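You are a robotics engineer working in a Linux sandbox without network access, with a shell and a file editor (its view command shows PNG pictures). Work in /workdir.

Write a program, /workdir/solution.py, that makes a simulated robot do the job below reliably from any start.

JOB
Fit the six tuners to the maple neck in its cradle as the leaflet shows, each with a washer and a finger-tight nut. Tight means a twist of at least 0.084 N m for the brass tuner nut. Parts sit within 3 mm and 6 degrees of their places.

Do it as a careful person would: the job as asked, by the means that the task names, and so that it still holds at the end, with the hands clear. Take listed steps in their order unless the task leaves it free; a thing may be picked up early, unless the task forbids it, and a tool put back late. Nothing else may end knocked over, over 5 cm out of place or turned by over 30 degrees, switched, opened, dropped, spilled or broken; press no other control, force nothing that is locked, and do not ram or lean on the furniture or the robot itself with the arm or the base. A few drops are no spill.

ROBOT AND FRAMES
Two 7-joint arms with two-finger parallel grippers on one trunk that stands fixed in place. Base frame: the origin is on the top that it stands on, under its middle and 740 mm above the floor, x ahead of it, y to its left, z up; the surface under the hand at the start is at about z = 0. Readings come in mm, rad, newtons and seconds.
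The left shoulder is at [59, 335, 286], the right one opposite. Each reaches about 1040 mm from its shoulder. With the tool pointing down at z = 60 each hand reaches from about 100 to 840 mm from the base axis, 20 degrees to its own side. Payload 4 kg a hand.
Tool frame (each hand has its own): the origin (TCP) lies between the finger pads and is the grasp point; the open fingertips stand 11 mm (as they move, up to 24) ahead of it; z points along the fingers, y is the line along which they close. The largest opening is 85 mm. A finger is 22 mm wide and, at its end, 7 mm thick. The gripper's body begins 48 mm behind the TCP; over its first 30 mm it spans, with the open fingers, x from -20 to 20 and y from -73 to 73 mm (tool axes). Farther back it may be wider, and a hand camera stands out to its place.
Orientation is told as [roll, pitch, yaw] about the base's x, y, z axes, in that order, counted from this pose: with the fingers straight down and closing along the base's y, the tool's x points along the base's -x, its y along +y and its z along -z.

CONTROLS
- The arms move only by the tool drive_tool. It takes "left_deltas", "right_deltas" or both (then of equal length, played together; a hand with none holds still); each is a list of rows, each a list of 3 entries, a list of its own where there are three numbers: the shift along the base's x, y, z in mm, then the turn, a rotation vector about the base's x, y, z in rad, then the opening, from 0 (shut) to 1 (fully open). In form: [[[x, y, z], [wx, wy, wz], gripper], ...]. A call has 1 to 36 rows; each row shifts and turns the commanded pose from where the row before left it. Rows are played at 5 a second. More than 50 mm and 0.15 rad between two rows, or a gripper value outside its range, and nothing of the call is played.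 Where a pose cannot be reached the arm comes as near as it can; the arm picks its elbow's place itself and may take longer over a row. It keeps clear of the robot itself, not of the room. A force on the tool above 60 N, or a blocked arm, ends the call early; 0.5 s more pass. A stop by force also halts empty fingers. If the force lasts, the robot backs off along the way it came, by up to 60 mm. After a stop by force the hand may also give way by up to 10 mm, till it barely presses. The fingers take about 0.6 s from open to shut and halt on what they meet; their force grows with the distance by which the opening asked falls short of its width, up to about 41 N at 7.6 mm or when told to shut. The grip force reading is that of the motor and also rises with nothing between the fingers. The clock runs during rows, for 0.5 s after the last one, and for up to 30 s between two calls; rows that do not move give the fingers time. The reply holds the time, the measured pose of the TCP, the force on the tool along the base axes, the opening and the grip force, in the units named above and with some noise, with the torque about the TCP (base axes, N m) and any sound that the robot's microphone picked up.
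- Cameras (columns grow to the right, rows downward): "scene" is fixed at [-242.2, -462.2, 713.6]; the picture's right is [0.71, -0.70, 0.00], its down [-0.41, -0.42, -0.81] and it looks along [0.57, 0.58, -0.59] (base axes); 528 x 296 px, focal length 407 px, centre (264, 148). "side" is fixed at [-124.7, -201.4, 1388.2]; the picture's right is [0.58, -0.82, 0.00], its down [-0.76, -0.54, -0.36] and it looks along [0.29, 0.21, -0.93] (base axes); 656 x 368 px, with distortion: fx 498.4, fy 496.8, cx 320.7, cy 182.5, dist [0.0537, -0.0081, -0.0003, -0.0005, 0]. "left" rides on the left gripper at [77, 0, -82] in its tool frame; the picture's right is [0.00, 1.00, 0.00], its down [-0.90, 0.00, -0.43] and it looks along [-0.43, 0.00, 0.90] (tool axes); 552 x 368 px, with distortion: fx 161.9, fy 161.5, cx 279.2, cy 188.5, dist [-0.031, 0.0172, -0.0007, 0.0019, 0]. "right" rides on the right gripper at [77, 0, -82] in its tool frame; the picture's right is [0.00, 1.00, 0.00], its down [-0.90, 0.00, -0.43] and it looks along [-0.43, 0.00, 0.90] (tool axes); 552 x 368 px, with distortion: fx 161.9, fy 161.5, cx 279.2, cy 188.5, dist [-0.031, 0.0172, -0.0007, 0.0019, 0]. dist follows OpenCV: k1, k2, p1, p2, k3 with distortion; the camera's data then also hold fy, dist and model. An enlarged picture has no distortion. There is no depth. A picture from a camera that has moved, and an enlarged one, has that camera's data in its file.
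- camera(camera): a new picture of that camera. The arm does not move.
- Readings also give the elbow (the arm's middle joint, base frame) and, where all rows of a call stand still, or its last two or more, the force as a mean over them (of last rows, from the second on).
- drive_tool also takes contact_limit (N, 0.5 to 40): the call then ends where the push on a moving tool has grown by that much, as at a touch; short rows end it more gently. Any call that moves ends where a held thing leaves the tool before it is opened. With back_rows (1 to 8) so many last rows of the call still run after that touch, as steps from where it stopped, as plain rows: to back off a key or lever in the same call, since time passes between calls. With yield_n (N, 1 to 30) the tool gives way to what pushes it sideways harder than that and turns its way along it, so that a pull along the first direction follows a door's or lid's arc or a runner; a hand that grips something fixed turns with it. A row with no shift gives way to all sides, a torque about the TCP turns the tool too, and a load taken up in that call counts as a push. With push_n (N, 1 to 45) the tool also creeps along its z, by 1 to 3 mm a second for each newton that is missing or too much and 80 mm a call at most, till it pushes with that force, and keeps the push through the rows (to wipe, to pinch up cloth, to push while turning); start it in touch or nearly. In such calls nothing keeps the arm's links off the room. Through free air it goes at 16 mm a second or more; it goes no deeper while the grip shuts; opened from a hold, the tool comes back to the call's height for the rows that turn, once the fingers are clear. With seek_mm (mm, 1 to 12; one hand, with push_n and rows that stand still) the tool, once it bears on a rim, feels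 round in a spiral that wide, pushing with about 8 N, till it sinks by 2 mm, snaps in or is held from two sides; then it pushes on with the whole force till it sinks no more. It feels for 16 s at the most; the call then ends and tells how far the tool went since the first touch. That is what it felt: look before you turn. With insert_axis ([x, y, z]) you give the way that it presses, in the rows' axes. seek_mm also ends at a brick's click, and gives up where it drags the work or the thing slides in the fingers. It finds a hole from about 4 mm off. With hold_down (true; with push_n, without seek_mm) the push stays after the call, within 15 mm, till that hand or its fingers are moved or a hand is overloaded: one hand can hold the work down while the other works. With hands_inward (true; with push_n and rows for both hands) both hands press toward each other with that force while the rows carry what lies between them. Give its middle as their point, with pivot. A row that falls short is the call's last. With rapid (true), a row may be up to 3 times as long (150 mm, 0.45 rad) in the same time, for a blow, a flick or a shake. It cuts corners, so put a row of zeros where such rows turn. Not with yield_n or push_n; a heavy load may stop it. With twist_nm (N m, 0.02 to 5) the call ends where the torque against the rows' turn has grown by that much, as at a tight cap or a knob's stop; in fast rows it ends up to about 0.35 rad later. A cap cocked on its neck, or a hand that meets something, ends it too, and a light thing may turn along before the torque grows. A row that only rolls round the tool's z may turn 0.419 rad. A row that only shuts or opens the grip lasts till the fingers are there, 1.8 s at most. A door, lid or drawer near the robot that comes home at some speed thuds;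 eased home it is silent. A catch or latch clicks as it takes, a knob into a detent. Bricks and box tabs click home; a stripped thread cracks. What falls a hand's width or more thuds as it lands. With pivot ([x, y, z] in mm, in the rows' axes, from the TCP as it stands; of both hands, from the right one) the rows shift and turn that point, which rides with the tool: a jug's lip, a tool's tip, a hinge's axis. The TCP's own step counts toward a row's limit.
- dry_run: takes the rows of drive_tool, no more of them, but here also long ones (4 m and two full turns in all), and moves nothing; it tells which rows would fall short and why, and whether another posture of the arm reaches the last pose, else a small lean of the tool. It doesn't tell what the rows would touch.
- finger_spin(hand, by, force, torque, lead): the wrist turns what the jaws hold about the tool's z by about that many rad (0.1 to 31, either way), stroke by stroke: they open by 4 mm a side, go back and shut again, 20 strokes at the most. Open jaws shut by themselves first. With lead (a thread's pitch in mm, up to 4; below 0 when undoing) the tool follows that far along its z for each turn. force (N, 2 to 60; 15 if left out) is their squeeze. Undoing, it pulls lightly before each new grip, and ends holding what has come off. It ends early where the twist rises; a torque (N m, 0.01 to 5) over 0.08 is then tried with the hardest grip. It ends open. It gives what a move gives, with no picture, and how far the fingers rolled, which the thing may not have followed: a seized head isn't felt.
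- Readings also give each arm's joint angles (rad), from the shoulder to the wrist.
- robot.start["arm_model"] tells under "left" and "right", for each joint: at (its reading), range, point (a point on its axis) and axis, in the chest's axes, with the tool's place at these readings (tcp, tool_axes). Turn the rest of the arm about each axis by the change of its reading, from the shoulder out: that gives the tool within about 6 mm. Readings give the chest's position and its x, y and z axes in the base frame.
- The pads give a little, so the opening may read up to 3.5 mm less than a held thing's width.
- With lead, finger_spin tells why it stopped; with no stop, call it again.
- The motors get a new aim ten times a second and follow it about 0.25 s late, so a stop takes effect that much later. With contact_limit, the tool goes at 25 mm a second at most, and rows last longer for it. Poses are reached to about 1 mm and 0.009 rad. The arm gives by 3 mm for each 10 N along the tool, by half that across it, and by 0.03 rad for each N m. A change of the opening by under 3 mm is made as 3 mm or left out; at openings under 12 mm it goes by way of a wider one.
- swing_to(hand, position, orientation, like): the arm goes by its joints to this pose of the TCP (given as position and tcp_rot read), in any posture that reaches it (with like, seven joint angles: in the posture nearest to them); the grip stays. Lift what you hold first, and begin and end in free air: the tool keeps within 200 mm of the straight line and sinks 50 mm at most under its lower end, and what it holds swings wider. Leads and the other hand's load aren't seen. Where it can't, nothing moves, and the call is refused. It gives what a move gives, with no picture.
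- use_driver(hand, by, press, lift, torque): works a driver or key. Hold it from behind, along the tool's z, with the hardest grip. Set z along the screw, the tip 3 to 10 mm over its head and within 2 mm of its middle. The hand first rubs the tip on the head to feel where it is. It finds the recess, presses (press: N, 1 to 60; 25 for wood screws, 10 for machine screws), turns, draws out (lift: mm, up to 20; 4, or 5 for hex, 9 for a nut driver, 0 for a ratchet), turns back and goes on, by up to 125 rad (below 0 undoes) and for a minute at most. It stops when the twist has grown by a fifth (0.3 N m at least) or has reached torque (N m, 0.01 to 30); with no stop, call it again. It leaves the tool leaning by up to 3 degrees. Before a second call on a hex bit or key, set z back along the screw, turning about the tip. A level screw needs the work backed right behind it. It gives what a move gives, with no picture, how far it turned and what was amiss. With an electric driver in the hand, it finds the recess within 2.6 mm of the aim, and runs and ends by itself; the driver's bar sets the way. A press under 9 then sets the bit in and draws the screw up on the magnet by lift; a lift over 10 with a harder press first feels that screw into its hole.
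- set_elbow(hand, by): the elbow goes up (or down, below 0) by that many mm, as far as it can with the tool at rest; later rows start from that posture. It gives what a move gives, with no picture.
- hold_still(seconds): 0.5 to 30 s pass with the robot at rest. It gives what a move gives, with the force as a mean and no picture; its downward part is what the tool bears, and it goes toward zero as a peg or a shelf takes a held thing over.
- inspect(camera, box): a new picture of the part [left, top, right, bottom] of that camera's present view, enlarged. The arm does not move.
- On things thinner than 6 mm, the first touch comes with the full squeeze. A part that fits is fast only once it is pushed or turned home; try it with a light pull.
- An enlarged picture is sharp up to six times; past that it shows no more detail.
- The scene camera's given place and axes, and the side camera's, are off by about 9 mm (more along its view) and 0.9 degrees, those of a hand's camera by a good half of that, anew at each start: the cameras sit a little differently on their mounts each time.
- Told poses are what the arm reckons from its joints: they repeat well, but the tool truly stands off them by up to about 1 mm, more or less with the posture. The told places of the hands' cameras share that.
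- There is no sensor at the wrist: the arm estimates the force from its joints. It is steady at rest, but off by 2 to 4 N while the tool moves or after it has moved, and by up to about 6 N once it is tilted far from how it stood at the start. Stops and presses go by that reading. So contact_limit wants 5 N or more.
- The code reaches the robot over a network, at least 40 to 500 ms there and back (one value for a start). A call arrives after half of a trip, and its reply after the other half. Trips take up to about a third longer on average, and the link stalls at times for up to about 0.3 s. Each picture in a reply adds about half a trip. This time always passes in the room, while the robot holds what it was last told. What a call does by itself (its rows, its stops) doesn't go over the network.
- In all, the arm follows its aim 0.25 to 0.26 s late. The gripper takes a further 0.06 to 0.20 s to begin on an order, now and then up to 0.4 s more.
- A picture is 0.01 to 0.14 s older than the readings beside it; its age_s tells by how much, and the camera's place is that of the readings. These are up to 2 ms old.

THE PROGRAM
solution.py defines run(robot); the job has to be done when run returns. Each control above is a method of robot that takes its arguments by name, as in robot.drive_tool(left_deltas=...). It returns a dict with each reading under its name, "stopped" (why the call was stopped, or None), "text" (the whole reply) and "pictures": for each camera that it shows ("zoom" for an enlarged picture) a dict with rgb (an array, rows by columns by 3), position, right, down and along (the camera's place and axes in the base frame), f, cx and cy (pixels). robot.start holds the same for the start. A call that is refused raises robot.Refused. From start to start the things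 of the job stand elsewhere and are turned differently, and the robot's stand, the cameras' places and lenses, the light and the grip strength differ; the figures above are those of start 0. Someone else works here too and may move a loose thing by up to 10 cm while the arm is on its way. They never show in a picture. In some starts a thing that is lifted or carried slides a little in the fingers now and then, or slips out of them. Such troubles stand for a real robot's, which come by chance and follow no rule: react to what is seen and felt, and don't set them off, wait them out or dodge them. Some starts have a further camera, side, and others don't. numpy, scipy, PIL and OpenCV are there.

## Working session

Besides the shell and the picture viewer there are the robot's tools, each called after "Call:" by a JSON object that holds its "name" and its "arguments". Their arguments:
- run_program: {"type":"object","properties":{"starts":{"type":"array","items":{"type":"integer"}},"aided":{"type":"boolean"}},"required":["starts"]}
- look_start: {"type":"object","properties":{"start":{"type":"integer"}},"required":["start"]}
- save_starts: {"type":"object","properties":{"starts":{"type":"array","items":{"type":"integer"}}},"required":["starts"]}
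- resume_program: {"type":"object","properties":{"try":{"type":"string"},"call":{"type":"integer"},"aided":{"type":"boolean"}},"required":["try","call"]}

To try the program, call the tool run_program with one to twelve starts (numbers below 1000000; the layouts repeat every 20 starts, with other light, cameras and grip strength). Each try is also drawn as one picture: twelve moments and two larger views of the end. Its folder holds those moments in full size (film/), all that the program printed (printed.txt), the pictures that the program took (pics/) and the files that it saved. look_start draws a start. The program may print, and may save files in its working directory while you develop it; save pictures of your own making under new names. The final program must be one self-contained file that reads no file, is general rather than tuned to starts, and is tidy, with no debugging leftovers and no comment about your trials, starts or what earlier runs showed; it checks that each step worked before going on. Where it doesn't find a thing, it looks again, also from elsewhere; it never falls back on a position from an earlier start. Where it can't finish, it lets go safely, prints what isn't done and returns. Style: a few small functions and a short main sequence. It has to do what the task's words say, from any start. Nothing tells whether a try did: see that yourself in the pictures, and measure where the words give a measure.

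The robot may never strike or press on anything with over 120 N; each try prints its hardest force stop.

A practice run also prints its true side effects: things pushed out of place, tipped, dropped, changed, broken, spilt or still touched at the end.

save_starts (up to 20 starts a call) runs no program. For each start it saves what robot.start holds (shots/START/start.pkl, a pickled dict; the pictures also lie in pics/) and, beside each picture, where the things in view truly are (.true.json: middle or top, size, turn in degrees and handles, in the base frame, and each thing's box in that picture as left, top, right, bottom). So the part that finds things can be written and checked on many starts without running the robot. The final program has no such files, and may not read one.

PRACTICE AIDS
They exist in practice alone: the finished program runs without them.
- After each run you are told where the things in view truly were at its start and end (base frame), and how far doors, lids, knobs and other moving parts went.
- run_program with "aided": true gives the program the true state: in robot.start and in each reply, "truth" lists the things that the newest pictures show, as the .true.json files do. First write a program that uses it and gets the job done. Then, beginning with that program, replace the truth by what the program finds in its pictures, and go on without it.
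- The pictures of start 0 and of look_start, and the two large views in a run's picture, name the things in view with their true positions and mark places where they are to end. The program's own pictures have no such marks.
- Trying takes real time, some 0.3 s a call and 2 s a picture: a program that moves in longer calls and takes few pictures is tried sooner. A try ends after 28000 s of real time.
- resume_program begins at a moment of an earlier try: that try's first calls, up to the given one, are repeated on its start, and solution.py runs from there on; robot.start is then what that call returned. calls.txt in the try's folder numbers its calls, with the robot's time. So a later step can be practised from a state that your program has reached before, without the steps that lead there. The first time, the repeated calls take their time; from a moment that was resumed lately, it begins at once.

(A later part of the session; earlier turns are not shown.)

```bash
cd /workdir; cat src/e_bench.py src/f_find.py | cut -c1-200
```

```text
# ---------------------------------------------------------------- the bench

COLUMN = 58.  # radius of the robot's columns, with room to spare
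MAST = -40., 0., 900.  # the top of the one that carries its head
# boxes round the things, each in its own frame: lowest corner, highest corner
CRADLE = ((-43, -545, -20), (43, 89, -11.5)), ((-43, -68, -20), (43, 70, 0)), ((-43, -530, -20), (43, -468, 14))
NECK = ((-37, -86, -40), (37, 81, 0)), ((-28, -540, -40), (28, -86, 14))
RACK = [((-37.5, -125, -22), (37.5, 125, -10))] + [
    ((x - 7, y - 7, -22), (x + 7, y + 7, 4.4)) for x in (-21, 21) for y in range(-100, 101, 40)]
NEXT_BENCH = ((-225, 440, -20), (900, 1500, 150)), ((240, 440, -20), (900, 1500, 480))  # as seen from the nest
TUNER = ((-4.5, -4.5, -14), (4.5, 4.5, 45)), ((-8, -16, -14), (44, 16, 12))


class Bench:
    """The robot and what it has found out about the things in front of it."""

    def __init__(self, robot):
        self.robot, self.readings = robot, robot.start
        self.left, self.right = self.arms = Arm(self, 'left'), Arm(self, 'right')
        self.latest = self.left  # the arm that was last put to work
        self.nest = self.neck = self.rack = None
        self.loose, self.seated = [], {}
        self.leaflet = 420., np.inf  # where its foot is, and how far it runs to the left

    def call(self, control, **details):
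        try:
            return getattr(self.robot, control)(**details)
        except self.robot.Refused as refusal:
            raise Trouble(f'the robot refused a call ({refusal})') from None

    def boxes(self):
        """What stands on the mat, as (pose, lowest corner, highest corner)."""
        things = [(tuner, TUNER) for tuner in [found.pose for found in self.loose] + list(self.seated.values())]
        if self.nest is not None:
            things += [(self.nest, CRADLE), (self.neck, NECK), (self.rack, RACK), (pose(*self.nest[:3, 3]), NEXT_BENCH)]
        return [(frame, *box) for frame, parts in things for box in parts]

    def gaps(self, points, level=-np.inf):
        """The distance from each point to the nearest thing that stands on the bench, higher than level."""
        x, y, z = np.transpose(points)
        foot, end = self.leaflet
        gaps = [foot + 160 - x, np.hypot(np.maximum(foot + .38 * z - x, 0), np.maximum(y - end, 0))]
        for top in (self.left.shoulder, self.right.shoulder, MAST):
            gaps.append(norm([x - top[0], y - top[1], np.maximum(z - top[2], 0)], axis=0) - COLUMN)
        boxes = [(frame, low, high) for frame, low, high in self.boxes() if frame[2, 3] + high[2] > level]
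        if boxes:
            frames, low, high = (np.array(column)[:, None] for column in zip(*boxes))
            within = (points - frames[..., :3, 3]) @ frames[:, 0, :3, :3]
            gaps.extend(norm(within - np.clip(within, low, high), axis=2))
        return np.min(gaps, 0)

    def bare_spots(self, near):
        """Bare places on the left part of the mat, the nearest first."""
        spots = place(self.nest, list(itertools.product(range(-210, 300, 30), range(-90, 301, 30), [-10])))
        spots = spots[(self.gaps(spots) > 50) & (spots[:, 0] > 0)] * [1, 1, 0]
        return sorted(spots, key=lambda spot: norm(spot - near))

    def drive(self, paths, **options):
        """Plays a path for each arm; gives the reason if that was stopped."""
        for first in range(0, len(next(iter(paths.values()))), 36):
            rows = {f'{arm.side}_deltas': arm.rows(path[first:first + 36]) for arm, path in paths.items()}
            self.readings = self.call('drive_tool', **rows, **options)
            stopped, held_up = self.readings['stopped'], False
            for arm, path in paths.items():
                arm.aim = path[first:first + 36][-1]
                if stopped or arm.miss(arm.aim) > 5:
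                    arm.aim, held_up = arm.pose, True
            if stopped and 'left the tool' in stopped:
                raise Trouble('a part slipped out of the fingers')
            if held_up:
                return stopped

    def shift(self, arms, by, stride=40., **options):
        way = straight(pose(), pose(*by), stride)
        return self.drive({arm: [step @ arm.aim for step in way] for arm in arms}, **options)

    def use(self, arm):
        """Takes the other arm out of the way."""
        for other in self.arms:
            if other is not arm and other.outward * other.polar(other.aim)[1] < 60 * DEG:
                other.park()
        self.latest = arm
        return arm


def cheapest(options, cost, works):
    """The cheapest of the options that work, or None."""
    return next(filter(works, sorted(options, key=cost)), None)


def look(arm, point, height, size, heading=None):
    """Takes a picture of point from about straight above, with the TCP at height."""
    def over(heading, tilt):
        frame = tool((0, 0, 0), heading, tilt)
        frame[2, 3] = height
        eye = (frame @ arm.mount)[:3, 3]
        return moved(frame, (*(point - eye - frame[:3, 2] * (point - eye)[2] / frame[2, 2])[:2], 0))

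    def cost(frame):
        turn = abs(arm.polar(frame) - arm.polar(arm.aim))[3] if heading is None else -np.cos(yaw_of(frame) - heading)
        return 7 * abs(tilt_of(frame)) + turn

    frame = cheapest([over(h, t * DEG) for h in HEADINGS for t in (0, -15, 15, -30, 30)], cost, arm.may_reach)
    if frame is None:
        raise Trouble('a place on the mat cannot be looked at')
    arm.bench.use(arm).travel(frame)
    return arm.view(point, size)


def plan(bench, thing, grips, goals, arms=None):
    """The arm, the grip and the goal for taking a thing to one of the goals, or None."""
    def cost(option):
        arm, grip = option
        room = bench.gaps(place(thing @ grip, [(0, -20, 14), (0, 20, 14)]), thing[2, 3]).min()
        return 4 * lean(thing @ grip @ FLIP) + .5 * np.cos(yaw_of(grip)) + max(0, 12 - room) + (arm is bench.right)

    for arm, grip in sorted(itertools.product(arms or bench.arms, grips), key=cost):
        if arm.may_reach(thing @ grip):
            for goal in itertools.islice((goal for goal in goals if arm.may_reach(goal @ grip)), 2):
                if arm.reaches(thing @ grip, goal @ grip):
                    return arm, grip, goal


def clear_away(arm):
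    """Takes a held part to just over a bare place on the mat."""
    grip = moved(arm.aim, UP * 75 - arm.aim[:3, 3])
    goals = (pose(*spot, yaw) @ grip for spot in arm.bench.bare_spots(arm.aim[:3, 3]) for yaw in HEADINGS[::6])
    for goal in itertools.islice(filter(arm.may_reach, goals), 4):
        with suppress(Trouble):
            return arm.travel(goal)


def let_go(bench):
    """Sets down what the hands hold, a small part on the bare mat, and raises them."""
    holders = [arm for arm in bench.arms if arm.opening == 0 and arm.width > 2]
    for arm in holders:
        if arm.width < 30:
            clear_away(arm)
    with suppress(Trouble):
        if holders:
            bench.shift(holders, UP * (15 - min(arm.aim[2, 3] for arm in holders)), 3, contact_limit=8)
    for arm in bench.arms:
        arm.opening = min(max(arm.opening, arm.width + 12), FULL)
    bench.drive({arm: [arm.aim] for arm in bench.arms})
    for arm in bench.arms:
        arm.drive(straight(arm.aim, moved(arm.aim, UP * max(0, CRUISE - arm.aim[2, 3]))))


def succeeds(step, bench, *details):
    """Tries a step; if there is trouble, it says so and frees the hands."""
    try:
        step(bench, *details)
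        return True
    except Trouble as trouble:
        print(f'Setback: {trouble}.')
        print('#', bench.robot.n, bench.readings['t'])  #D
        let_go(bench)
        return False

# ---------------------------------------------------------------- finding things

ON_MAT = np.array([3, 3, 0, .1, 0, 0])  # how far a fit may go from its start
NEARLY = np.array([2, 2, 1, .005, 0, 0])
UPRIGHT = np.array([2, 2, .2, .1, .003, .003])
FREELY = np.array([3, 3, 3, .1, .1, .1])
BODIES = {tuner_body(side): side for side in (TREBLE, BASS)}
TUNERS = {side: tuner_shape(side) for side in (TREBLE, BASS)}
CELLS = [np.array([x, y, 7.]) for x in range(-20, 600, 130) for y in range(-130, 1000, 130)]
CORNERS = list(itertools.product((-70, 70), (-70, 70), [0]))  # of a cell
LOOKS = None, 2., 4.  # the headings from which to look: the handiest, then others


def turned(frame, degrees):
    return [frame @ pose(yaw=angle * DEG) for angle in degrees]


def find(view, shape, guesses, reach=9., spread=NEARLY):
    """The best match for a shape within reach of the guessed poses."""
    level = pose(*place(guesses[0], shape(view.eye(guesses[0]))[:, 0]).mean(0))
    found = search(view, [(shape, guess) for guess in guesses], level, reach)
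    return fit(view, shape, found[0].pose, spread) if found else Sighting(0, guesses[0], shape)


def find_tuners(view, point, reach, count=1):
    """Upright tuners within reach of point."""
    level = pose(*point[:2], 7)
    guesses = [(body, guess @ pose(-18, 0, -7)) for body in BODIES for guess in turned(level, range(0, 360, 6))]
    found = [fit(view, TUNERS[BODIES[match.shape]], match.pose, ON_MAT)
             for match in search(view, guesses, level, reach, count) if match.score > .33]
    return sorted(found, key=score_of, reverse=True)


def sweep(arm, start, heading):
    """Looks the mat over, outward from start; yields each cell with a picture of it."""
    cells = [cell for cell in CELLS if 70 < norm((cell - arm.shoulder)[:2]) < 720]
    while cells:
        first = min(cells, key=lambda cell: norm(cell[:2] - start[:2]))
        near = [cell for cell in cells if norm(cell - first) < 200]
        shown = [first]
        with suppress(Trouble):
            view = look(arm, (first + 2 * np.mean(near, 0)) / 3, 275, 400, heading)
            shown += [cell for cell in cells if cell is not first and view.shows(view.pixels(pose(*cell), CORNERS)).all()]
            yield from ((cell, view) for cell in shown)
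        cells = [cell for cell in cells if not any(cell is other for other in shown)]


def better(old, new, least):
    return new if new.score > (old.score if old else least) else old


def survey(bench):
    """Finds the nest, the neck, the rack and the tuners."""
    nest = neck = rack = None
    for heading in LOOKS:
        for cell, view in sweep(bench.left, np.array([250., 0.]), heading):
            nest = better(nest, find(view, nest_shape, turned(pose(*cell[:2], 20), range(-12, 13, 3)), 95, ON_MAT), .6)
            neck = better(neck, find(view, head_shape, turned(pose(*cell[:2], 14.5), range(-30, 31, 3)), 95, ON_MAT), .7)
            rack = better(rack, find(view, rack_shape, turned(pose(*cell[:2], 21.6), range(-14, 15)), 95, ON_MAT), .6)
            note_tuners(bench, find_tuners(view, cell, 95, 3))
        if nest and neck and rack and len(bench.loose) >= 6:
            bench.nest, bench.neck, bench.rack = nest.pose, neck.pose, rack.pose
            bench.leaflet = neck.pose[0, 3] + 58, nest.pose[1, 3] + 70
            return
    raise Trouble('the cradle, the neck, the rack or a tuner is not to be seen')


def find_again(bench, name, shape, frame, size):
    """Finds a large thing afresh, from high up and then from right over it."""
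    bench.left.opening = FULL
    for heading in LOOKS:
        with suppress(Trouble):
            view = look(bench.left, frame[:3, 3], 275, 480, heading)
            rough = find(view, shape, turned(frame, np.arange(-42, 43, 1.5)), 125, ON_MAT)
            view = look(bench.left, rough.pose[:3, 3], 220, size, heading)
            seen = find(view, shape, turned(rough.pose, (-1, 0, 1)), 50, ON_MAT)
            print('   again %.2f %.2f' % (rough.score, seen.score), six(inv(frame) @ seen.pose))  #D
            if seen.score > .6:
                return seen.pose
    raise Trouble(f'the {name} is not to be seen')


def hunt(bench, near, spot, is_new, size=110):
    """Looks for a lost part, outward from near. spot gives the new matches round a point in a picture."""
    arm = bench.left
    arm.opening = FULL
    cells = [np.array([x, y, 0]) + (*near[:2], 10) for x in range(-780, 781, 130) for y in range(-780, 781, 130)]
    cells = [cell for cell in cells if -200 < cell[0] < bench.leaflet[0] + 110 and cell[1] < bench.nest[1, 3] + 420
             and norm((cell - arm.shoulder)[:2]) < 740]
    for heading, cell in itertools.product((None, 2.), sorted(cells, key=lambda cell: norm(cell[:2] - near[:2]))):
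        with suppress(Trouble):
            for rough in filter(is_new, spot(look(arm, cell, 200, 240, heading), cell, 95, .45, is_new)):
                point = middle_of(rough)
                close = list(filter(is_new, spot(look(arm, point, size, size), point, 15, .55, is_new)))
                print('   hunt %.2f' % rough.score, six(rough.pose), *['%.2f %s' % (c.score, six(c.pose)) for c in close[:1]])  #D
                if close:
                    return close[0]
    raise Trouble('a part is lost')


def middle_of(sighting):
    return place(sighting.pose, sighting.shape(np.array([50., 60., 200.]))[:, 0].mean(0))


def distinct(sightings, least, distance=25.):
    """The good sightings, best first, and of those in one place only the best."""
    best = []
    for seen in sorted(sightings, key=score_of, reverse=True):
        if seen.score > least and all(norm(middle_of(seen) - middle_of(other)) > distance for other in best):
            best.append(seen)
    return best


def note_tuners(bench, sightings):
    for new in sightings:
        twins = [old for old in bench.loose if apart(old.pose @ pose(18), new.pose @ pose(18)) < 22]
        if new.score > max([.54] + [old.score for old in twins]):
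            bench.loose = [old for old in bench.loose if not any(old is twin for twin in twins)] + [new]
```

```bash
cd /workdir; cat src/g_tuners.py src/h_neck.py | cut -c1-200
```

```text
# ---------------------------------------------------------------- tuners

POST_OPENING = 26.
POST_GRIPS = [tool((0, 0, 13 + 11 * abs(np.sin(tilt * DEG))), heading, tilt * DEG)
              for heading in HEADINGS for tilt in (0, 9, -9, 15, -15, 21, -21, 27, -27, 33, -33)]
SEATING_GRIPS = [grip for grip in POST_GRIPS if np.cos(yaw_of(grip)) < .3]  # the camera sees the key
RESTS = (12, 0, 90, 0), (12, 0, 100, 0), (-9, 0, -90, -6.5), (-9, 0, -107, -4), (0, -90, 0, 0), (0, -100, 0, 0)
FALLEN = [(fallen_shape(side, face), resting(side, *angles)) for side in (TREBLE, BASS) for face, *angles in RESTS]
NUDGES = [(0, 0), (.6, 0), (0, .7), (0, -.7), (-.7, 0), (.8, .8), (.8, -.8), (-.8, .8), (-.8, -.8), (1.4, 0)]


def stands_at(tuner, goal):
    """Whether a sighting shows the tuner upright at goal."""
    ends = [(0, 0, 0), (0, 0, 45), (35, 0, 0)]
    return tuner.score > .5 and norm(place(tuner.pose, ends) - place(goal, ends), axis=1).max() < 3.3


def sight_tuner(view, shape, guess):
    """A closer look at a tuner that may lean."""
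    leans = [(0, 0), (.25, 0), (-.25, 0), (0, .25), (0, -.25)]
    found = [find(view, shape, [guess @ pose(0, 0, 12, 0, *by) @ pose(z=-12)], 9, FREELY) for by in leans]
    return max(found, key=lambda seen: seen.score - .15 * lean(inv(guess) @ seen.pose))


def sight_held(view, shape, guess):
    """A look at a tuner in the fingers, which may have slid."""
    kept, slid = find(view, shape, [guess], 9, UPRIGHT), sight_tuner(view, shape, guess)
    return slid if slid.score > kept.score + .06 else kept


def spot_tuners(view, point, reach, least, is_new):
    """Tuners near point, standing or fallen, on the mat or on something."""
    found, standing = [], [(body, resting(side, 0, 0, 0)) for body, side in BODIES.items()]
    for rests, floor in itertools.product((standing, FALLEN[:4] + FALLEN[6:10], FALLEN[4:6] + FALLEN[10:]), (0, 15)):
        level = pose(*point[:2], floor)
        guesses = [(shape, guess @ rest) for shape, rest in rests for guess in turned(level, range(0, 360, 6))]
        for match in list(filter(is_new, search(view, guesses, moved(level, UP * 10), reach, 12)))[:3]:
            if match.shape not in BODIES:
                found.append(fit(view, match.shape, match.pose, FREELY))
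            elif floor:
                found.append(sight_tuner(view, TUNERS[BODIES[match.shape]], match.pose))
            else:
                seen = fit(view, TUNERS[BODIES[match.shape]], match.pose, ON_MAT)
                found.append(seen._replace(score=seen.score + .06))
    return distinct(found, least)


def count_tuners(bench, near):
    """Checks which pockets are filled, and looks for the tuners that are missing."""
    def is_new(seen):
        known = [tuner.pose for tuner in bench.loose] + list(bench.seated.values())
        parts = pose(2, 0, 5.5), pose(35, 0, 5.5)  # the housing and the key
        return all(apart(seen.pose @ a, tuner @ b) > 12 for tuner in known for a in parts for b in parts)

    bench.left.opening = FULL
    view = look(bench.left, bench.nest[:3, 3], 130, 170)
    nest = find(view, nest_shape, [bench.nest], 9, ON_MAT)
    if nest.score > .4:
        bench.nest = nest.pose
    bench.seated = {key: pocket for key, pocket in pockets(bench).items()
                    if stands_at(sight_tuner(view, TUNERS[key[0]], pocket), pocket)}
    print('count: nest %.2f' % nest.score, list(bench.seated), len(bench.loose))  #D
    while len(bench.seated) + len(bench.loose) < 6:
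        tuner = hunt(bench, near, spot_tuners, is_new)
        filled = {key: pocket for key, pocket in pockets(bench).items()
                  if tuner.shape is TUNERS[key[0]] and stands_at(tuner, pocket)}
        bench.seated.update(filled)
        bench.loose += [] if filled else [tuner]


def pockets(bench):
    return {key: bench.nest @ seat for key, seat in SEATS.items()}


def take_tuner(arm, tuner, grip):
    """Grips the tuner by its post; gives its pose in the hand."""
    arm.opening = POST_OPENING
    arm.bench.use(arm).travel(moved(tuner.pose @ grip, UP * 45))
    on_mat = abs(tuner.pose[2, 3]) + lean(tuner.pose) < .01
    seen = find(arm.view(place(tuner.pose, MIDDLE), 90), tuner.shape, [tuner.pose], 12, ON_MAT if on_mat else NEARLY)
    print('   pick %.2f' % seen.score, six(inv(tuner.pose) @ seen.pose))  #D
    if seen.score < .3:
        raise Trouble('a tuner is not where it was')
    goal = seen.pose @ grip
    arm.move(moved(goal, UP * 36))
    if arm.drive(straight(arm.aim, goal, 4 if on_mat else 1.4), contact_limit=10) and arm.pose[2, 3] > goal[2, 3] + 5:
        raise Trouble('the fingers met something beside a tuner')
    held = inv(arm.pose) @ seen.pose
    arm.grip(0)
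    print('   width', arm.width)  #D
    if not 3.5 < arm.width < 11:
        raise Trouble('the fingers missed a tuner')
    return held


def seat_tuner(arm, shape, held, pocket):
    """Carries the tuner to its pocket and lowers it in."""
    bench, aim = arm.bench, pocket
    arm.travel(moved(pocket @ inv(held), UP * 12))
    for nudge in NUDGES:
        view = arm.view(pocket[:3, 3], 130)
        seen = sight_held(view, shape, arm.pose @ held)
        nest = find(view, nest_shape, [bench.nest])
        print('   in hand %.2f' % seen.score, six(inv(arm.pose @ held) @ seen.pose), 'nest %.2f' % nest.score, six(inv(bench.nest) @ nest.pose)[:3])  #D
        if seen.score < .28:
            raise Trouble('a tuner has slid in the fingers')
        held = inv(arm.pose) @ seen.pose
        if nest.score > .4:
            aim = nest.pose @ inv(bench.nest) @ pocket
        arm.move(aim @ pose(*nudge, 9) @ inv(held))
        short = arm.feel(aim @ pose(*nudge, -2) @ inv(held))
        print('   short %.1f' % short)  #D
        if short < 4.8:
            break
        arm.rise(6)
    else:
        raise Trouble('a tuner does not go into its pocket')
    arm.grip(POST_OPENING)
    arm.rise(45)
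    seen = sight_tuner(arm.view(place(pocket, MIDDLE), 90), shape, aim)
    print('   set %.2f' % seen.score, six(inv(aim) @ seen.pose))  #D
    if not stands_at(seen, aim):
        raise Trouble('a tuner does not stand in its pocket')


def fetch(bench, tuner):
    """Grabs a tuner by its housing, any way round, and leaves it where there is more room."""
    housing = pose(*place(tuner.pose, (2, 0, 5.5)))
    grips = [moved(grip, UP * -17) for grip in POST_GRIPS]
    roomy = [spot for spot in bench.bare_spots(housing[:3, 3]) if norm((spot - bench.left.shoulder)[:2]) > 270]
    chosen = plan(bench, housing, grips, [pose(*spot[:2], 22, yaw) for spot in roomy for yaw in HEADINGS[::3]])
    if not chosen:
        raise Trouble('a tuner is out of reach')
    arm, grip, goal = chosen
    print('fetch', six(tuner.pose), arm.side, tsix(housing @ grip), '->', tsix(goal @ grip))  #D
    arm.opening = 42
    bench.use(arm).travel(moved(housing @ grip, UP * 45))
    arm.feel(housing @ grip)
    arm.grip(0)
    arm.travel(moved(goal @ grip, UP * 20))
    arm.feel(moved(goal @ grip, UP * -15))
    arm.grip(50)
    arm.rise(45)


def restand(bench, tuner, grips, goals):
    """Stands the tuner at one of the goals on the mat."""
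    chosen = plan(bench, tuner.pose, grips, goals)
    if not chosen:
        return fetch(bench, tuner)
    arm, grip, goal = chosen
    print('restand', six(tuner.pose), arm.side, tsix(tuner.pose @ grip), '->', tsix(goal @ grip))  #D
    aim = goal @ inv(take_tuner(arm, tuner, grip))
    arm.travel(moved(aim, UP * 12))
    print('   short %.1f' % arm.feel(moved(aim, UP * -6)))  #D
    arm.feel(moved(aim, UP * -6))  #F
    arm.grip(POST_OPENING)
    arm.rise(45)


def set_upright(bench, tuner):
    """Takes a fallen tuner across its post, and tips it up till it drops onto its base."""
    post = tuner.pose[:3, 2]
    bearing = np.arctan2(post[1], post[0])
    grips = [inv(tuner.pose) @ tool(place(tuner.pose, (0, 0, 16 + 11 * np.cos(tilt))) + UP * (11 * np.sin(tilt) - 7),
                                    bearing + np.pi * (way < 0), way * tilt)
             for tilt in np.arange(0, 61, 10) * DEG for way in (1, -1)]
    tipped = pose(pitch=15 * DEG - lean(tuner.pose)) @ pose(yaw=-bearing) @ tuner.pose
    tipped[:3, 3] = UP * 3
    spots = bench.bare_spots(tuner.pose[:3, 3])
    restand(bench, tuner, grips, [pose(*spot, bearing + yaw) @ tipped for spot in spots[::2] for yaw in HEADINGS[::2]])


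def stopovers(bench, goals):
    """Places on the mat from which a tuner can be taken to one of the goals."""
    seatings = [(arm, grip) for grip in sorted(SEATING_GRIPS, key=lambda grip: abs(tilt_of(grip)))
                for arm in bench.arms if any(arm.may_reach(goal @ grip) for goal in goals)][:8]
    stops = [pose(*spot, yaw) for spot in bench.bare_spots(bench.nest[:3, 3])[:60] for yaw in HEADINGS[::4]]
    return [stop for stop in stops if sum(arm.may_reach(stop @ grip) for arm, grip in seatings) > len(seatings) / 2]


def fit_tuner(bench, tuner):
    """Takes the tuner to a pocket, or else to where it can be gripped better."""
    if tuner.shape not in TUNERS.values():
        return set_upright(bench, tuner)
    free = {key: pocket for key, pocket in pockets(bench).items()
            if tuner.shape is TUNERS[key[0]] and key not in bench.seated}
    chosen = plan(bench, tuner.pose, SEATING_GRIPS, free.values())
    if not chosen:
        return restand(bench, tuner, POST_GRIPS, stopovers(bench, free.values()))
    arm, grip, pocket = chosen
    print('tuner', six(tuner.pose)[:4], arm.side, tsix(grip)[3:5], six(pocket)[:4])  #D
    seat_tuner(arm, tuner.shape, take_tuner(arm, tuner, grip), pocket)
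    bench.seated.update({key: pocket for key in free if free[key] is pocket})


def fit_tuners(bench):
    count_tuners(bench, bench.nest[:3, 3])
    for _ in range(18):
        if len(bench.seated) == 6:
            return
        bench.loose.sort(key=lambda tuner: (tuner.shape in TUNERS.values(), apart(tuner.pose, bench.nest)))
        succeeds(fit_tuner, bench, bench.loose.pop(0))
        if len(bench.seated) + len(bench.loose) < 6 or not bench.loose:
            count_tuners(bench, bench.latest.aim[:3, 3])
    raise Trouble('a tuner cannot be brought into its pocket')


# ---------------------------------------------------------------- the neck

NECK_LIFT = 105.  # with the headstock's face this high, the neck clears the posts even if it sags
IN_HANDS = np.array([2, 2, 2, .01, .01, .01])


def neck_grip(y, heading, tilt):
    width, depth = (74, 11) if y > -90 else (48, 6)
    return tool((0, y, 11 * abs(np.sin(tilt * DEG)) - depth), heading * DEG, tilt * DEG, width)


HEAD_GRIPS = [neck_grip(-21, -90, tilt) for tilt in range(-15, 16, 5)] + [
    neck_grip(y, -90, tilt) for y in range(-110, -201, -30) for tilt in range(20, 36, 5)]
HEEL_GRIPS = [neck_grip(y, heading, tilt)
              for y in range(-440, -279, 40) for heading in (90, -90) for tilt in range(-24, 25, 12)]


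def lifted(neck):
    return moved(neck, UP * (NECK_LIFT - neck[2, 3]))


def cradled(nest):
    """The neck's pose in the cradle."""
    return nest @ pose(0, 1.5, 19.5)


def plan_neck(bench):
    """A grip for each hand, with which both can take the neck all the way."""
    stops = [bench.neck, *straight(lifted(bench.neck), lifted(cradled(bench.nest)), 60), cradled(bench.nest)]

    def cost(grips):
        head, heel = grips
        return (heel[1, 3] - 2 * head[1, 3]) / 100 + 2 * abs(tilt_of(head)) + 3 * abs(tilt_of(heel))

    def works(grips):
        head, heel = (place(grip, HULL[:, :3]) for grip in grips)
        if (norm(head[:, None] - heel, axis=2) - HULL[:, 3:] - HULL[:, 3]).min() < 45:
            return False
        return not any(arm.strain(stop @ grip) for stop in stops for arm, grip in zip(bench.arms, grips))

    grips = cheapest(itertools.product(HEAD_GRIPS, HEEL_GRIPS), cost, works)
    if grips is None:
        raise Trouble('the neck is out of reach')
    return grips


def carry(bench, neck, goal, stride=25., **options):
    """Moves both hands so that the neck between them goes from its pose to goal."""
    way = straight(neck, goal, stride)
    return bench.drive({arm: [step @ inv(neck) @ arm.aim for step in way] for arm in bench.arms}, **options)


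def both_grip(bench, opening):
    for arm in bench.arms:
        arm.opening = opening
    bench.drive({arm: [arm.aim] for arm in bench.arms})


def sight_neck(bench):
    """Finds the neck on the mat afresh, since it may have been moved."""
    head = find_again(bench, 'neck', head_shape, pose(*bench.neck[:2, 3], 14.5), 200)
    view = look(bench.left, place(head, (0, -120, 0)), 200, 330, 0.)
    seen = fit(view, neck_shape, find(view, head_shape, [head]).pose, ON_MAT)
    print('neck %.2f' % seen.score, six(seen.pose), six(inv(bench.neck) @ seen.pose))  #D
    bench.neck = seen.pose


def aim_at_posts(bench, grip):
    """Looks at the nest as the left hand will stand over it; gives the neck's goal."""
    left = bench.use(bench.left)
    left.travel(lifted(cradled(bench.nest)) @ grip)
    nest = find(left.view(bench.nest[:3, 3], 170), nest_shape, [bench.nest])
    print('   nest %.2f' % nest.score, six(inv(bench.nest) @ nest.pose))  #D
    return cradled(nest.pose if nest.score > .35 else bench.nest)


def take_neck(bench, grips):
    """Grips the neck with both hands; gives its pose in the left one."""
    left, hands = bench.left, dict(zip(bench.arms, grips))
    for arm, grip in hands.items():
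        arm.opening = FULL
        arm.travel(moved(bench.neck @ grip, UP * 45))
    seen = find(left.view(place(bench.neck, (0, -20, 0)), 170), head_shape, [bench.neck])
    print('   neck near %.2f' % seen.score, six(inv(bench.neck) @ seen.pose))  #D
    if seen.score < .5:
        raise Trouble('the neck is not where it was')
    for arm, grip in hands.items():
        arm.move(moved(seen.pose @ grip, UP * 30))
    bench.shift(hands, UP * -30, 5, contact_limit=10)
    if max(arm.miss(seen.pose @ grip) for arm, grip in hands.items()) > 4:
        raise Trouble('the fingers met something beside the neck')
    held = inv(left.pose) @ seen.pose
    both_grip(bench, 0)
    print('   widths', left.width, bench.right.width)  #D
    if not all(38 < arm.width < 80 for arm in hands):
        raise Trouble('the fingers missed the neck')
    return held


def lower_neck(bench, held, goal):
    """Lowers the held neck over the posts; tells whether it went all the way."""
    left, stages = bench.left, (NECK_LIFT - goal[2, 3], 42, 20, -4)
    for height, stop in zip(stages, stages[1:]):
        seen = find(left.view(place(goal, (0, 0, height)), 150), head_shape, [left.pose @ held], 9, IN_HANDS)
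        print('   in hand %.2f' % seen.score, six(inv(left.pose @ held) @ seen.pose))  #D
        if seen.score < .4:
            raise Trouble('the neck has slid in the fingers')
        held = inv(left.pose) @ seen.pose
        carry(bench, left.aim @ held, moved(goal, UP * (height - 3)))
        carry(bench, moved(goal, UP * (height - 3)), moved(goal, UP * stop), 1.5, contact_limit=12)
        print('   down', six(inv(goal) @ left.pose @ held))  #D
        if (left.pose @ held - goal)[2, 3] > max(stop, 0) + 2.5:
            carry(bench, left.aim @ held, lifted(left.aim @ held), 5)
            return False
    return True


def move_neck(bench):
    sight_neck(bench)
    left, grips = bench.left, plan_neck(bench)
    print('   grips', tsix(grips[0]), tsix(grips[1]))  #D
    goal = aim_at_posts(bench, grips[0])
    held = take_neck(bench, grips)
    origin = left.aim @ held
    carry(bench, origin, lifted(origin))
    carry(bench, lifted(origin), lifted(goal))
    if not any(lower_neck(bench, held, goal @ pose(*nudge)) for nudge in NUDGES[:5]):
        carry(bench, left.aim @ held, lifted(origin))
        raise Trouble('the neck does not go over the posts')
    both_grip(bench, FULL)
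    bench.shift(bench.arms, UP * 60)
    bench.neck = goal


def fit_neck(bench):
    for _ in range(4):
        if succeeds(move_neck, bench):
            break
        fit_tuners(bench)
    else:
        raise Trouble('the neck cannot be brought into the cradle')
    goal = cradled(bench.nest)
    seen = find(look(bench.left, goal[:3, 3], 150, 170), posts_shape, [goal], 9, IN_HANDS)
    print('   set %.2f' % seen.score, six(inv(goal) @ seen.pose))  #D
    if seen.score < .3 or norm((seen.pose - goal)[:3, 3]) > 4:
        raise Trouble('the neck does not lie in the cradle')
    bench.neck = moved(goal, (seen.pose - goal)[:3, 3])
```

```bash
cd /workdir; cat src/i_rings.py src/j_strays.py | cut -c1-200
```

```text
# ---------------------------------------------------------------- washers and nuts

TILTS = np.array([0, 4, -4, 8, -8, 12, -12, 16, -16, 21, -21]) * DEG
# Heights are those of the top face. A ring is let go at release above the headstock and slides on to
# seat, or as much as play above that; hover above release, it is well clear of the post.
Kind = namedtuple('Kind', 'name shape size thickness peg seat release hover play least grips')
WASHERS = Kind('washer', washer_shape, size=16, thickness=1.6, peg=-21, seat=1.6, release=5.4, hover=29, play=2,
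               least=.3, grips=[tool((0, 0, -4.5), heading, tilt, 16) for heading in HEADINGS[::4] for tilt in TILTS])
NUTS = Kind('nut', nut_shape, size=13, thickness=6, peg=21, seat=7.6, release=14, hover=26, play=11,
            least=.36, grips=[tool((0, 0, -5.5), heading, tilt, 13) for heading in HEADINGS[::4] for tilt in TILTS])
JUTTING = WASHERS._replace(  # a washer that juts over a corner, with its x pointing inward
    hover=20, grips=[pose(.8, 0, -1.6, 0, tilt * DEG) @ tool((-11, 0, -4.4), heading, 0, 16)
                     for tilt in range(0, 37, 6) for heading in (np.pi, 0)])
IN_FINGERS = np.array([2, 1, .3, .03, .01, .003])
ON_POST = np.array([.5, .5, 1, .2, 0, 0])


def pegs(bench, kind):
    return [bench.rack @ pose(kind.peg, y, kind.thickness - WASHERS.thickness) for y in range(-100, 101, 40)]


def foot_of(neck, hole):
    """The place where a post leaves the headstock."""
    return pose(*place(neck, (*hole, 0)))


def all_round(frames):
    return [frame @ pose(yaw=heading) for frame in frames for heading in HEADINGS]


def shift_of(view, shape, frame):
    """How far off its known pose a picture shows a thing; not at all if it does not show it."""
    seen = find(view, shape, [frame], 4)
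    print('   neck %.2f' % seen.score, six(inv(frame) @ seen.pose)[:3])  #D
    return (seen.pose - frame)[:3, 3] * (seen.score > .25)


def sight_on_post(arm, kind, hole):
    """A look at the washer or nut on a post."""
    view = arm.view(place(arm.bench.neck, (*hole, 8)), 90)
    foot = moved(foot_of(arm.bench.neck, hole), shift_of(view, posts_shape, arm.bench.neck))
    heights, turns = ((0, 2.5, 5, 7.5), (0, 20, 40)) if kind is NUTS else ((0, 4, 8), (0,))
    seen = max((fit(view, kind.shape, foot @ pose(0, 0, kind.seat + z, turn * DEG), ON_POST, 1)
                for z in heights for turn in turns), key=score_of)
    print('   %s on post %.2f' % (kind.name, seen.score), six(inv(foot @ pose(z=kind.seat)) @ seen.pose)[:4])  #D
    return seen, seen.pose[2, 3] - foot[2, 3] - kind.seat


def take_ring(arm, kind, ring, grip):
    """Picks a washer or a nut up; gives its pose in the hand."""
    arm.opening = kind.size + 11
    arm.bench.use(arm).travel(moved(ring @ grip, UP * 22))
    seen = find(arm.view(ring[:3, 3], 70), kind.shape, [ring], 9, ON_MAT)
    print('   pick %.2f' % seen.score, six(inv(ring) @ seen.pose)[:4])  #D
    if seen.score < .3:
        raise Trouble(f'a {kind.name} is not where it was')
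    goal = seen.pose @ grip
    arm.move(moved(goal, UP * 12))
    arm.feel(goal)
    arm.grip(0)
    while kind is JUTTING and 16.3 < arm.width < 22 and norm((goal - arm.aim)[:3, 3]) < 3:  # they met the corner
        print('   corner', arm.width)  #D
        back = moved(arm.aim, (15.2 - arm.width) / 2 * ring[:3, 0])
        arm.grip(kind.size + 8)
        arm.move(back)
        arm.grip(0)
    held = inv(arm.pose) @ seen.pose
    print('   width', arm.width, six(inv(grip) @ inv(held))[:3])  #D
    if abs(arm.width - kind.size) > 3.5:
        raise Trouble(f'the fingers missed a {kind.name}')
    return held


def put_ring(arm, kind, held, goal, landmark):
    """Lowers a held washer or nut to goal and lets go. The landmark (shape, pose) is for taking aim."""
    arm.travel(moved(goal @ inv(held), UP * kind.hover))
    for nudge in NUDGES[:5]:
        view = arm.view(place(goal, (0, 0, 15)), 110)
        seen = find(view, kind.shape, [arm.pose @ held], 6, IN_FINGERS)
        print('   in hand %.2f' % seen.score, six(inv(arm.pose @ held) @ seen.pose)[:3])  #D
        if seen.score < .4:
            raise Trouble(f'a {kind.name} has slid in the fingers')
        held = inv(arm.pose) @ seen.pose
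        aim = moved(goal, shift_of(view, *landmark)) @ pose(*nudge) @ inv(held)
        arm.move(moved(aim, UP * (kind.hover - 10)))
        short = arm.feel(aim)
        print('   short %.1f' % short)  #D
        if short < 4.5:
            arm.grip(kind.size + 8)
            arm.rise(25)
            return
        arm.move(moved(aim, UP * kind.hover))
    raise Trouble(f'a {kind.name} does not go over its post')


def plan_ring(bench, kind, ring, goals):
    chosen = plan(bench, ring, kind.grips, all_round(goals))
    if not chosen:
        raise Trouble(f'a {kind.name} is out of reach')
    print(kind.name, chosen[0].side, tsix(chosen[1])[3:5], six(chosen[2])[:4], bench.robot.n, bench.readings['t'])  #D
    return chosen


def fit_ring(bench, kind, ring, hole, spares):
    ring = make_ready(bench, kind, ring, spares)
    arm, grip, goal = plan_ring(bench, kind, ring, [foot_of(bench.neck, hole) @ pose(z=kind.release)])
    put_ring(arm, kind, take_ring(arm, kind, ring, grip), goal, (posts_shape, bench.neck))
    if not is_on_post(arm, kind, hole):
        raise Trouble(f'a {kind.name} is not to be seen on its post')


def is_on_post(arm, kind, hole):
    seen, gap = sight_on_post(arm, kind, hole)
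    return seen.score > kind.least and gap < kind.play


def look_at_post(bench, hole):
    """Brings the left hand's camera to where it has a clear view of a post."""
    arm, foot = bench.left, foot_of(bench.neck, hole)
    stands = [foot @ tool((0, 0, 30), heading, tilt) for tilt in TILTS for heading in HEADINGS]
    stand = cheapest(stands, lambda stand: abs(tilt_of(stand)) + .1 * np.cos(arm.polar(stand)[3]), arm.may_reach)
    if stand is None:
        raise Trouble('a post cannot be looked at')
    arm.opening = 40
    bench.use(arm).travel(stand)
    return arm


def fit_rings(bench, kind):
    """Brings a washer, or a nut, onto each post."""
    bare, spares = list(HOLES), pegs(bench, kind)
    for _ in range(14):
        if succeeds(fit_ring, bench, kind, spares.pop(0), bare[0], spares):
            bare.pop(0)
        else:
            near = bench.latest.aim[:3, 3]
            bare = [hole for hole in bare if not is_on_post(look_at_post(bench, hole), kind, hole)]
            if len(spares) < len(bare):
                spares.insert(0, find_stray(bench, kind, near, spares))
        if not bare:
            return
    raise Trouble(f'a {kind.name} cannot be brought onto its post')


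def fit_washers(bench):
    bench.rack = find_again(bench, 'rack', rack_shape, bench.rack, 330)
    fit_rings(bench, WASHERS)

# ---------------------------------------------------------------- dropped washers and nuts
# A flat washer is too thin to be pinched, so it is first dragged till it juts over a corner of
# the top that it lies on. A top is given by its corners, counterclockwise.

Corner = namedtuple('Corner', 'pose spread')  # x points inward, and each edge is spread off x by that angle
ANY_HEIGHT = np.array([2, 2, 6, .1, 0, 0])
SLIDING = np.array([2, 2, 0, .02, 0, 0])
FINGERS = np.array([(x, y, z) for x in (-11, -4, 4, 11) for y in (-6.7, 0, 6.7) for z in (23.7, 14, 4)]
                   + list(itertools.product((-9, 0, 9), (-14, 14), (4, -10))))  # points on the shut fingers
HOOKS = [pose(0, 0, 0, heading, 14 * DEG, roll * DEG) @ tool((-9.5, 5 * np.sign(roll), 0), 0, 0, 0)
         for heading in HEADINGS for roll in (14, -14, 25, -25)]  # a corner of the shut fingers is at the origin


def find_stray(bench, kind, near, spares):
    """Looks for a washer or a nut that is not where it should be."""
    known = spares + [foot_of(bench.neck, hole) for hole in HOLES] + ([] if kind is NUTS else pegs(bench, NUTS))

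    def spot(view, point, reach, least, is_new):
        found = []
        for level in (pose(*point[:2], z) for z in (4, 19, 42)):
            matches = search(view, [(kind.shape, guess) for guess in turned(level, range(0, 60, 10))], level, reach, 20)
            found += [fit(view, kind.shape, match.pose, ANY_HEIGHT) for match in list(filter(is_new, matches))[:6]]
        return distinct(found, least + .1, 12)

    return hunt(bench, near, spot, lambda seen: all(apart(seen.pose, ring) > 9 for ring in known), 90).pose


def rectangle(frame, low, high):
    return place(frame, [(x[0], y[1], high[2]) for x, y in ((low, low), (high, low), (high, high), (low, high))])


def inward_normals(top):
    along = np.roll(top, -1, 0) - top
    return np.cross(UP, along / norm(along, axis=1, keepdims=True))


def depth_in(top, points):
    """How far points lie inside a top's outline."""
    return (points @ inward_normals(top).T - (top * inward_normals(top)).sum(1)).min(-1)


def top_under(bench, point):
    """The top of the neck or of the board that a thing at point lies on, or None."""
    tops = [place(bench.neck, [(x, y, 0) for x, y in HEAD]), rectangle(bench.neck, *NECK[1]),
            rectangle(bench.rack, *RACK[0]), rectangle(bench.nest, *CRADLE[0])]
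    return next((top for top in tops if depth_in(top, point) > -1 and top[0, 2] < point[2] + 7), None)


def find_table(bench):
    """The table's top, as far as it belongs to this job; it is found by its near left corner."""
    guess, shape = pose(-120, bench.nest[1, 3] + 435, 0, -45 * DEG), corner_shape(45 * DEG, (2, 80))
    bench.left.opening = FULL
    for heading in LOOKS:
        view = look(bench.left, place(guess, (40, 0, 0)), 200, 330, heading)
        seen = find(view, shape, turned(guess, range(-4, 5, 2)), 90, SLIDING)
        print('   table %.2f' % seen.score, six(seen.pose))  #D
        if seen.score > .3:
            return rectangle(seen.pose @ pose(yaw=45 * DEG), (0, -3000, 0), (800, 0, 0))
    raise Trouble('the corner of the table is not to be seen')


def corners_of(bench, top, goals):
    """The corners of a top from which a jutting washer can be taken to one of the goals."""
    normals, corners = inward_normals(top), []
    for point, before, after in zip(top, np.roll(normals, 1, 0), normals):
        x, y, _ = before + after
        corner = Corner(pose(*point, np.arctan2(y, x)), np.arccos(-before @ after) / 2)
        room = bench.gaps(place(corner.pose, [(-4, -15, 0), (-4, 15, 0)]), point[2] + 2).min()
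        if corner.spread < 1 and room > 11.5 and any(
                arm.may_reach(corner.pose @ pose(6) @ grip) and any(arm.may_reach(goal @ grip) for goal in goals)
                for arm in bench.arms for grip in JUTTING.grips):
            corners.append(corner)
    return corners


def route_to_corner(bench, top, start, corners):
    """Points along a roomy way over a top, from start to just short of one of the corners; and that corner."""
    stops = np.array([start] + [corner.pose[:3, 3] for corner in corners])[:, :2]
    ticks = [np.arange(low - 260, high + 260, 4) for low, high in zip(stops.min(0), stops.max(0))]
    grid = np.array(list(itertools.product(*ticks, start[2:])))
    cells = KDTree(grid[depth_in(top, grid) > 9])
    room = np.minimum(bench.gaps(cells.data + UP, start[2] + 2), depth_in(top, cells.data) + 6)
    toll = 1 + (30 / np.maximum(room - 5, .5)) ** 2
    graph = cells.sparse_distance_matrix(cells, 9.5, output_type='coo_matrix')
    graph.data *= toll[graph.row] + toll[graph.col]
    ends = cells.query([place(corner.pose, (14, 0, 0)) for corner in corners])[1]
    _, onward, _ = dijkstra(graph, indices=ends, min_only=True, return_predecessors=True)
    route = [cells.query(start)[1]]
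    while onward[route[-1]] >= 0:
        route.append(onward[route[-1]])
    return np.array([start, *cells.data[route[1:]]]), corners[list(ends).index(route[-1])]


def hook_for(bench, route, hooks):
    """The arm and the hook that can follow a route the farthest, and that part of the route."""
    options = []
    for hook in hooks:
        points = route[:, None] + place(hook, FINGERS)
        room = bench.gaps(points.reshape(-1, 3), route[0, 2] + 2).reshape(len(route), -1).min(1)
        for arm in bench.arms:
            hitches = (i for i, point in enumerate(route) if room[i] < .5 or not arm.may_reach(moved(hook, point)))
            part = route[:next(hitches, None)]
            if len(part) > 1:
                drawn = np.diff(part, axis=0)  # a hook holds best toward where it leans
                worth = norm(drawn, axis=1).sum() - drawn.sum(0) @ hook[:3, 2]
                options.append((worth * min(room[:len(part)].min(), 4), arm, hook, part))
    for _, arm, hook, part in sorted(options, key=lambda option: -option[0]):
        if arm.reaches(moved(hook, part[0]), then=[moved(hook, point) for point in part[1:]]):
            print('   hook', arm.side, tsix(hook)[3:], len(part), len(route), part[-1])  #D
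            return arm, hook, part
    raise Trouble('a washer is out of reach')


def sight_flat(arm, hook, point):
    """Looks at a flat washer near point from over its hook; gives the picture and where the washer is."""
    arm.bench.use(arm).grip(40)
    arm.travel(moved(hook, point + UP * 38))
    view = arm.view(point, 90)
    seen = find(view, washer_shape, [pose(*point + UP * WASHERS.thickness)], 12, ON_MAT)
    print('   flat %.2f' % seen.score, seen.pose[:3, 3] - point)  #D
    if seen.score < .3:
        raise Trouble('a washer is not where it was')
    return view, seen.pose[:3, 3] - UP * WASHERS.thickness


def drag(arm, hook, route):
    """Hooks the washer at the start of a route and draws it along; gives where the hook ends."""
    arm.grip(0)
    arm.move(moved(hook, route[0] + UP * 8))
    short = arm.feel(moved(hook, route[0] - UP * 4), 6)
    if short < 6.5:
        arm.drive([moved(hook, point + UP * (short - 6)) for point in route], contact_limit=15)
    end = np.r_[(arm.pose - hook)[:2, 3], route[0, 2]]
    print('   dragged %.1f' % short, end - route[-1], arm.reading('force'))  #D
    arm.drive([moved(arm.aim, UP * 4), moved(arm.aim, UP * 8), moved(arm.aim, UP * 38)])
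    return end


def jut_out(bench, point, corner):
    """Draws a washer that is near a corner on, till it juts over on both sides; gives its pose."""
    width = 8 / np.tan(corner.spread)  # this far in, the corner is as wide as the washer
    arm, hook, _ = hook_for(bench, np.array([point, corner.pose[:3, 3]]), HOOKS)
    lag, spare, end = np.zeros(3), 4., None
    for _ in range(7):
        view, point = sight_flat(arm, hook, point)
        seen = find(view, corner_shape(corner.spread, (12, 28)), [corner.pose], 6, SLIDING)
        inside, aside, _ = place(inv(seen.pose), point)
        print('   corner %.2f inside %.1f aside %.1f' % (seen.score, inside, aside), six(inv(corner.pose) @ seen.pose))  #D
        if inside < width - .6 and abs(aside) < 1.6:
            return seen.pose @ pose(inside, aside, WASHERS.thickness)
        if end is not None and norm(end - point) < 5.5:
            lag, spare = end - point, max(spare - 3, 0)
        goal = place(seen.pose, (width / 2 + 2 + spare, 0, 0))
        end = drag(arm, hook, np.linspace(point, goal, 8) + lag)
        point = end - lag
    raise Trouble('a washer does not get to a corner')


def bring_to_corner(bench, point, goals):
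    top = top_under(bench, point)
    top = find_table(bench) if top is None else top
    point, corners, hooks = np.r_[point[:2], top[0, 2]], corners_of(bench, top, goals), HOOKS
    for _ in range(16 if corners else 0):
        route, corner = route_to_corner(bench, top, point, corners)
        if apart(pose(*point), corner.pose) < 22:
            return jut_out(bench, point, corner)
        arm, hook, route = hook_for(bench, route, hooks)
        _, route[0] = sight_flat(arm, hook, point)
        _, point = sight_flat(arm, hook, drag(arm, hook, route))
        stuck = norm(point - route[0]) < 3
        hooks = [other for other in hooks if norm(turn_between(other, hook)) > .3] if stuck else HOOKS
    raise Trouble('a washer does not get to a corner')


def put_back(bench, point, empty):
    """Returns a flat washer to one of the empty pegs; gives that peg."""
    washer = bring_to_corner(bench, point, all_round(empty))
    arm, grip, goal = plan_ring(bench, JUTTING, washer, empty)
    neighbour = min(pegs(bench, NUTS), key=lambda nut: apart(nut, goal))
    put_ring(arm, JUTTING, take_ring(arm, JUTTING, washer, grip), goal, (nut_shape, neighbour))
    return min(empty, key=lambda peg: apart(peg, goal))


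def make_ready(bench, kind, ring, spares):
    """Sees to it that a washer or a nut can be gripped; gives its pose."""
    for peg in pegs(bench, kind):
        if apart(ring, peg) < 3:
            return moved(ring, (peg - ring)[:3, 3])
    if kind is WASHERS:
        empty = [peg for peg in pegs(bench, kind) if all(apart(peg, spare) > 9 for spare in spares)]
        return put_back(bench, ring[:3, 3], empty)
    top = top_under(bench, ring[:3, 3])
    return moved(ring, UP * ((0 if top is None else top[0, 2]) + kind.thickness - ring[2, 3]))
```

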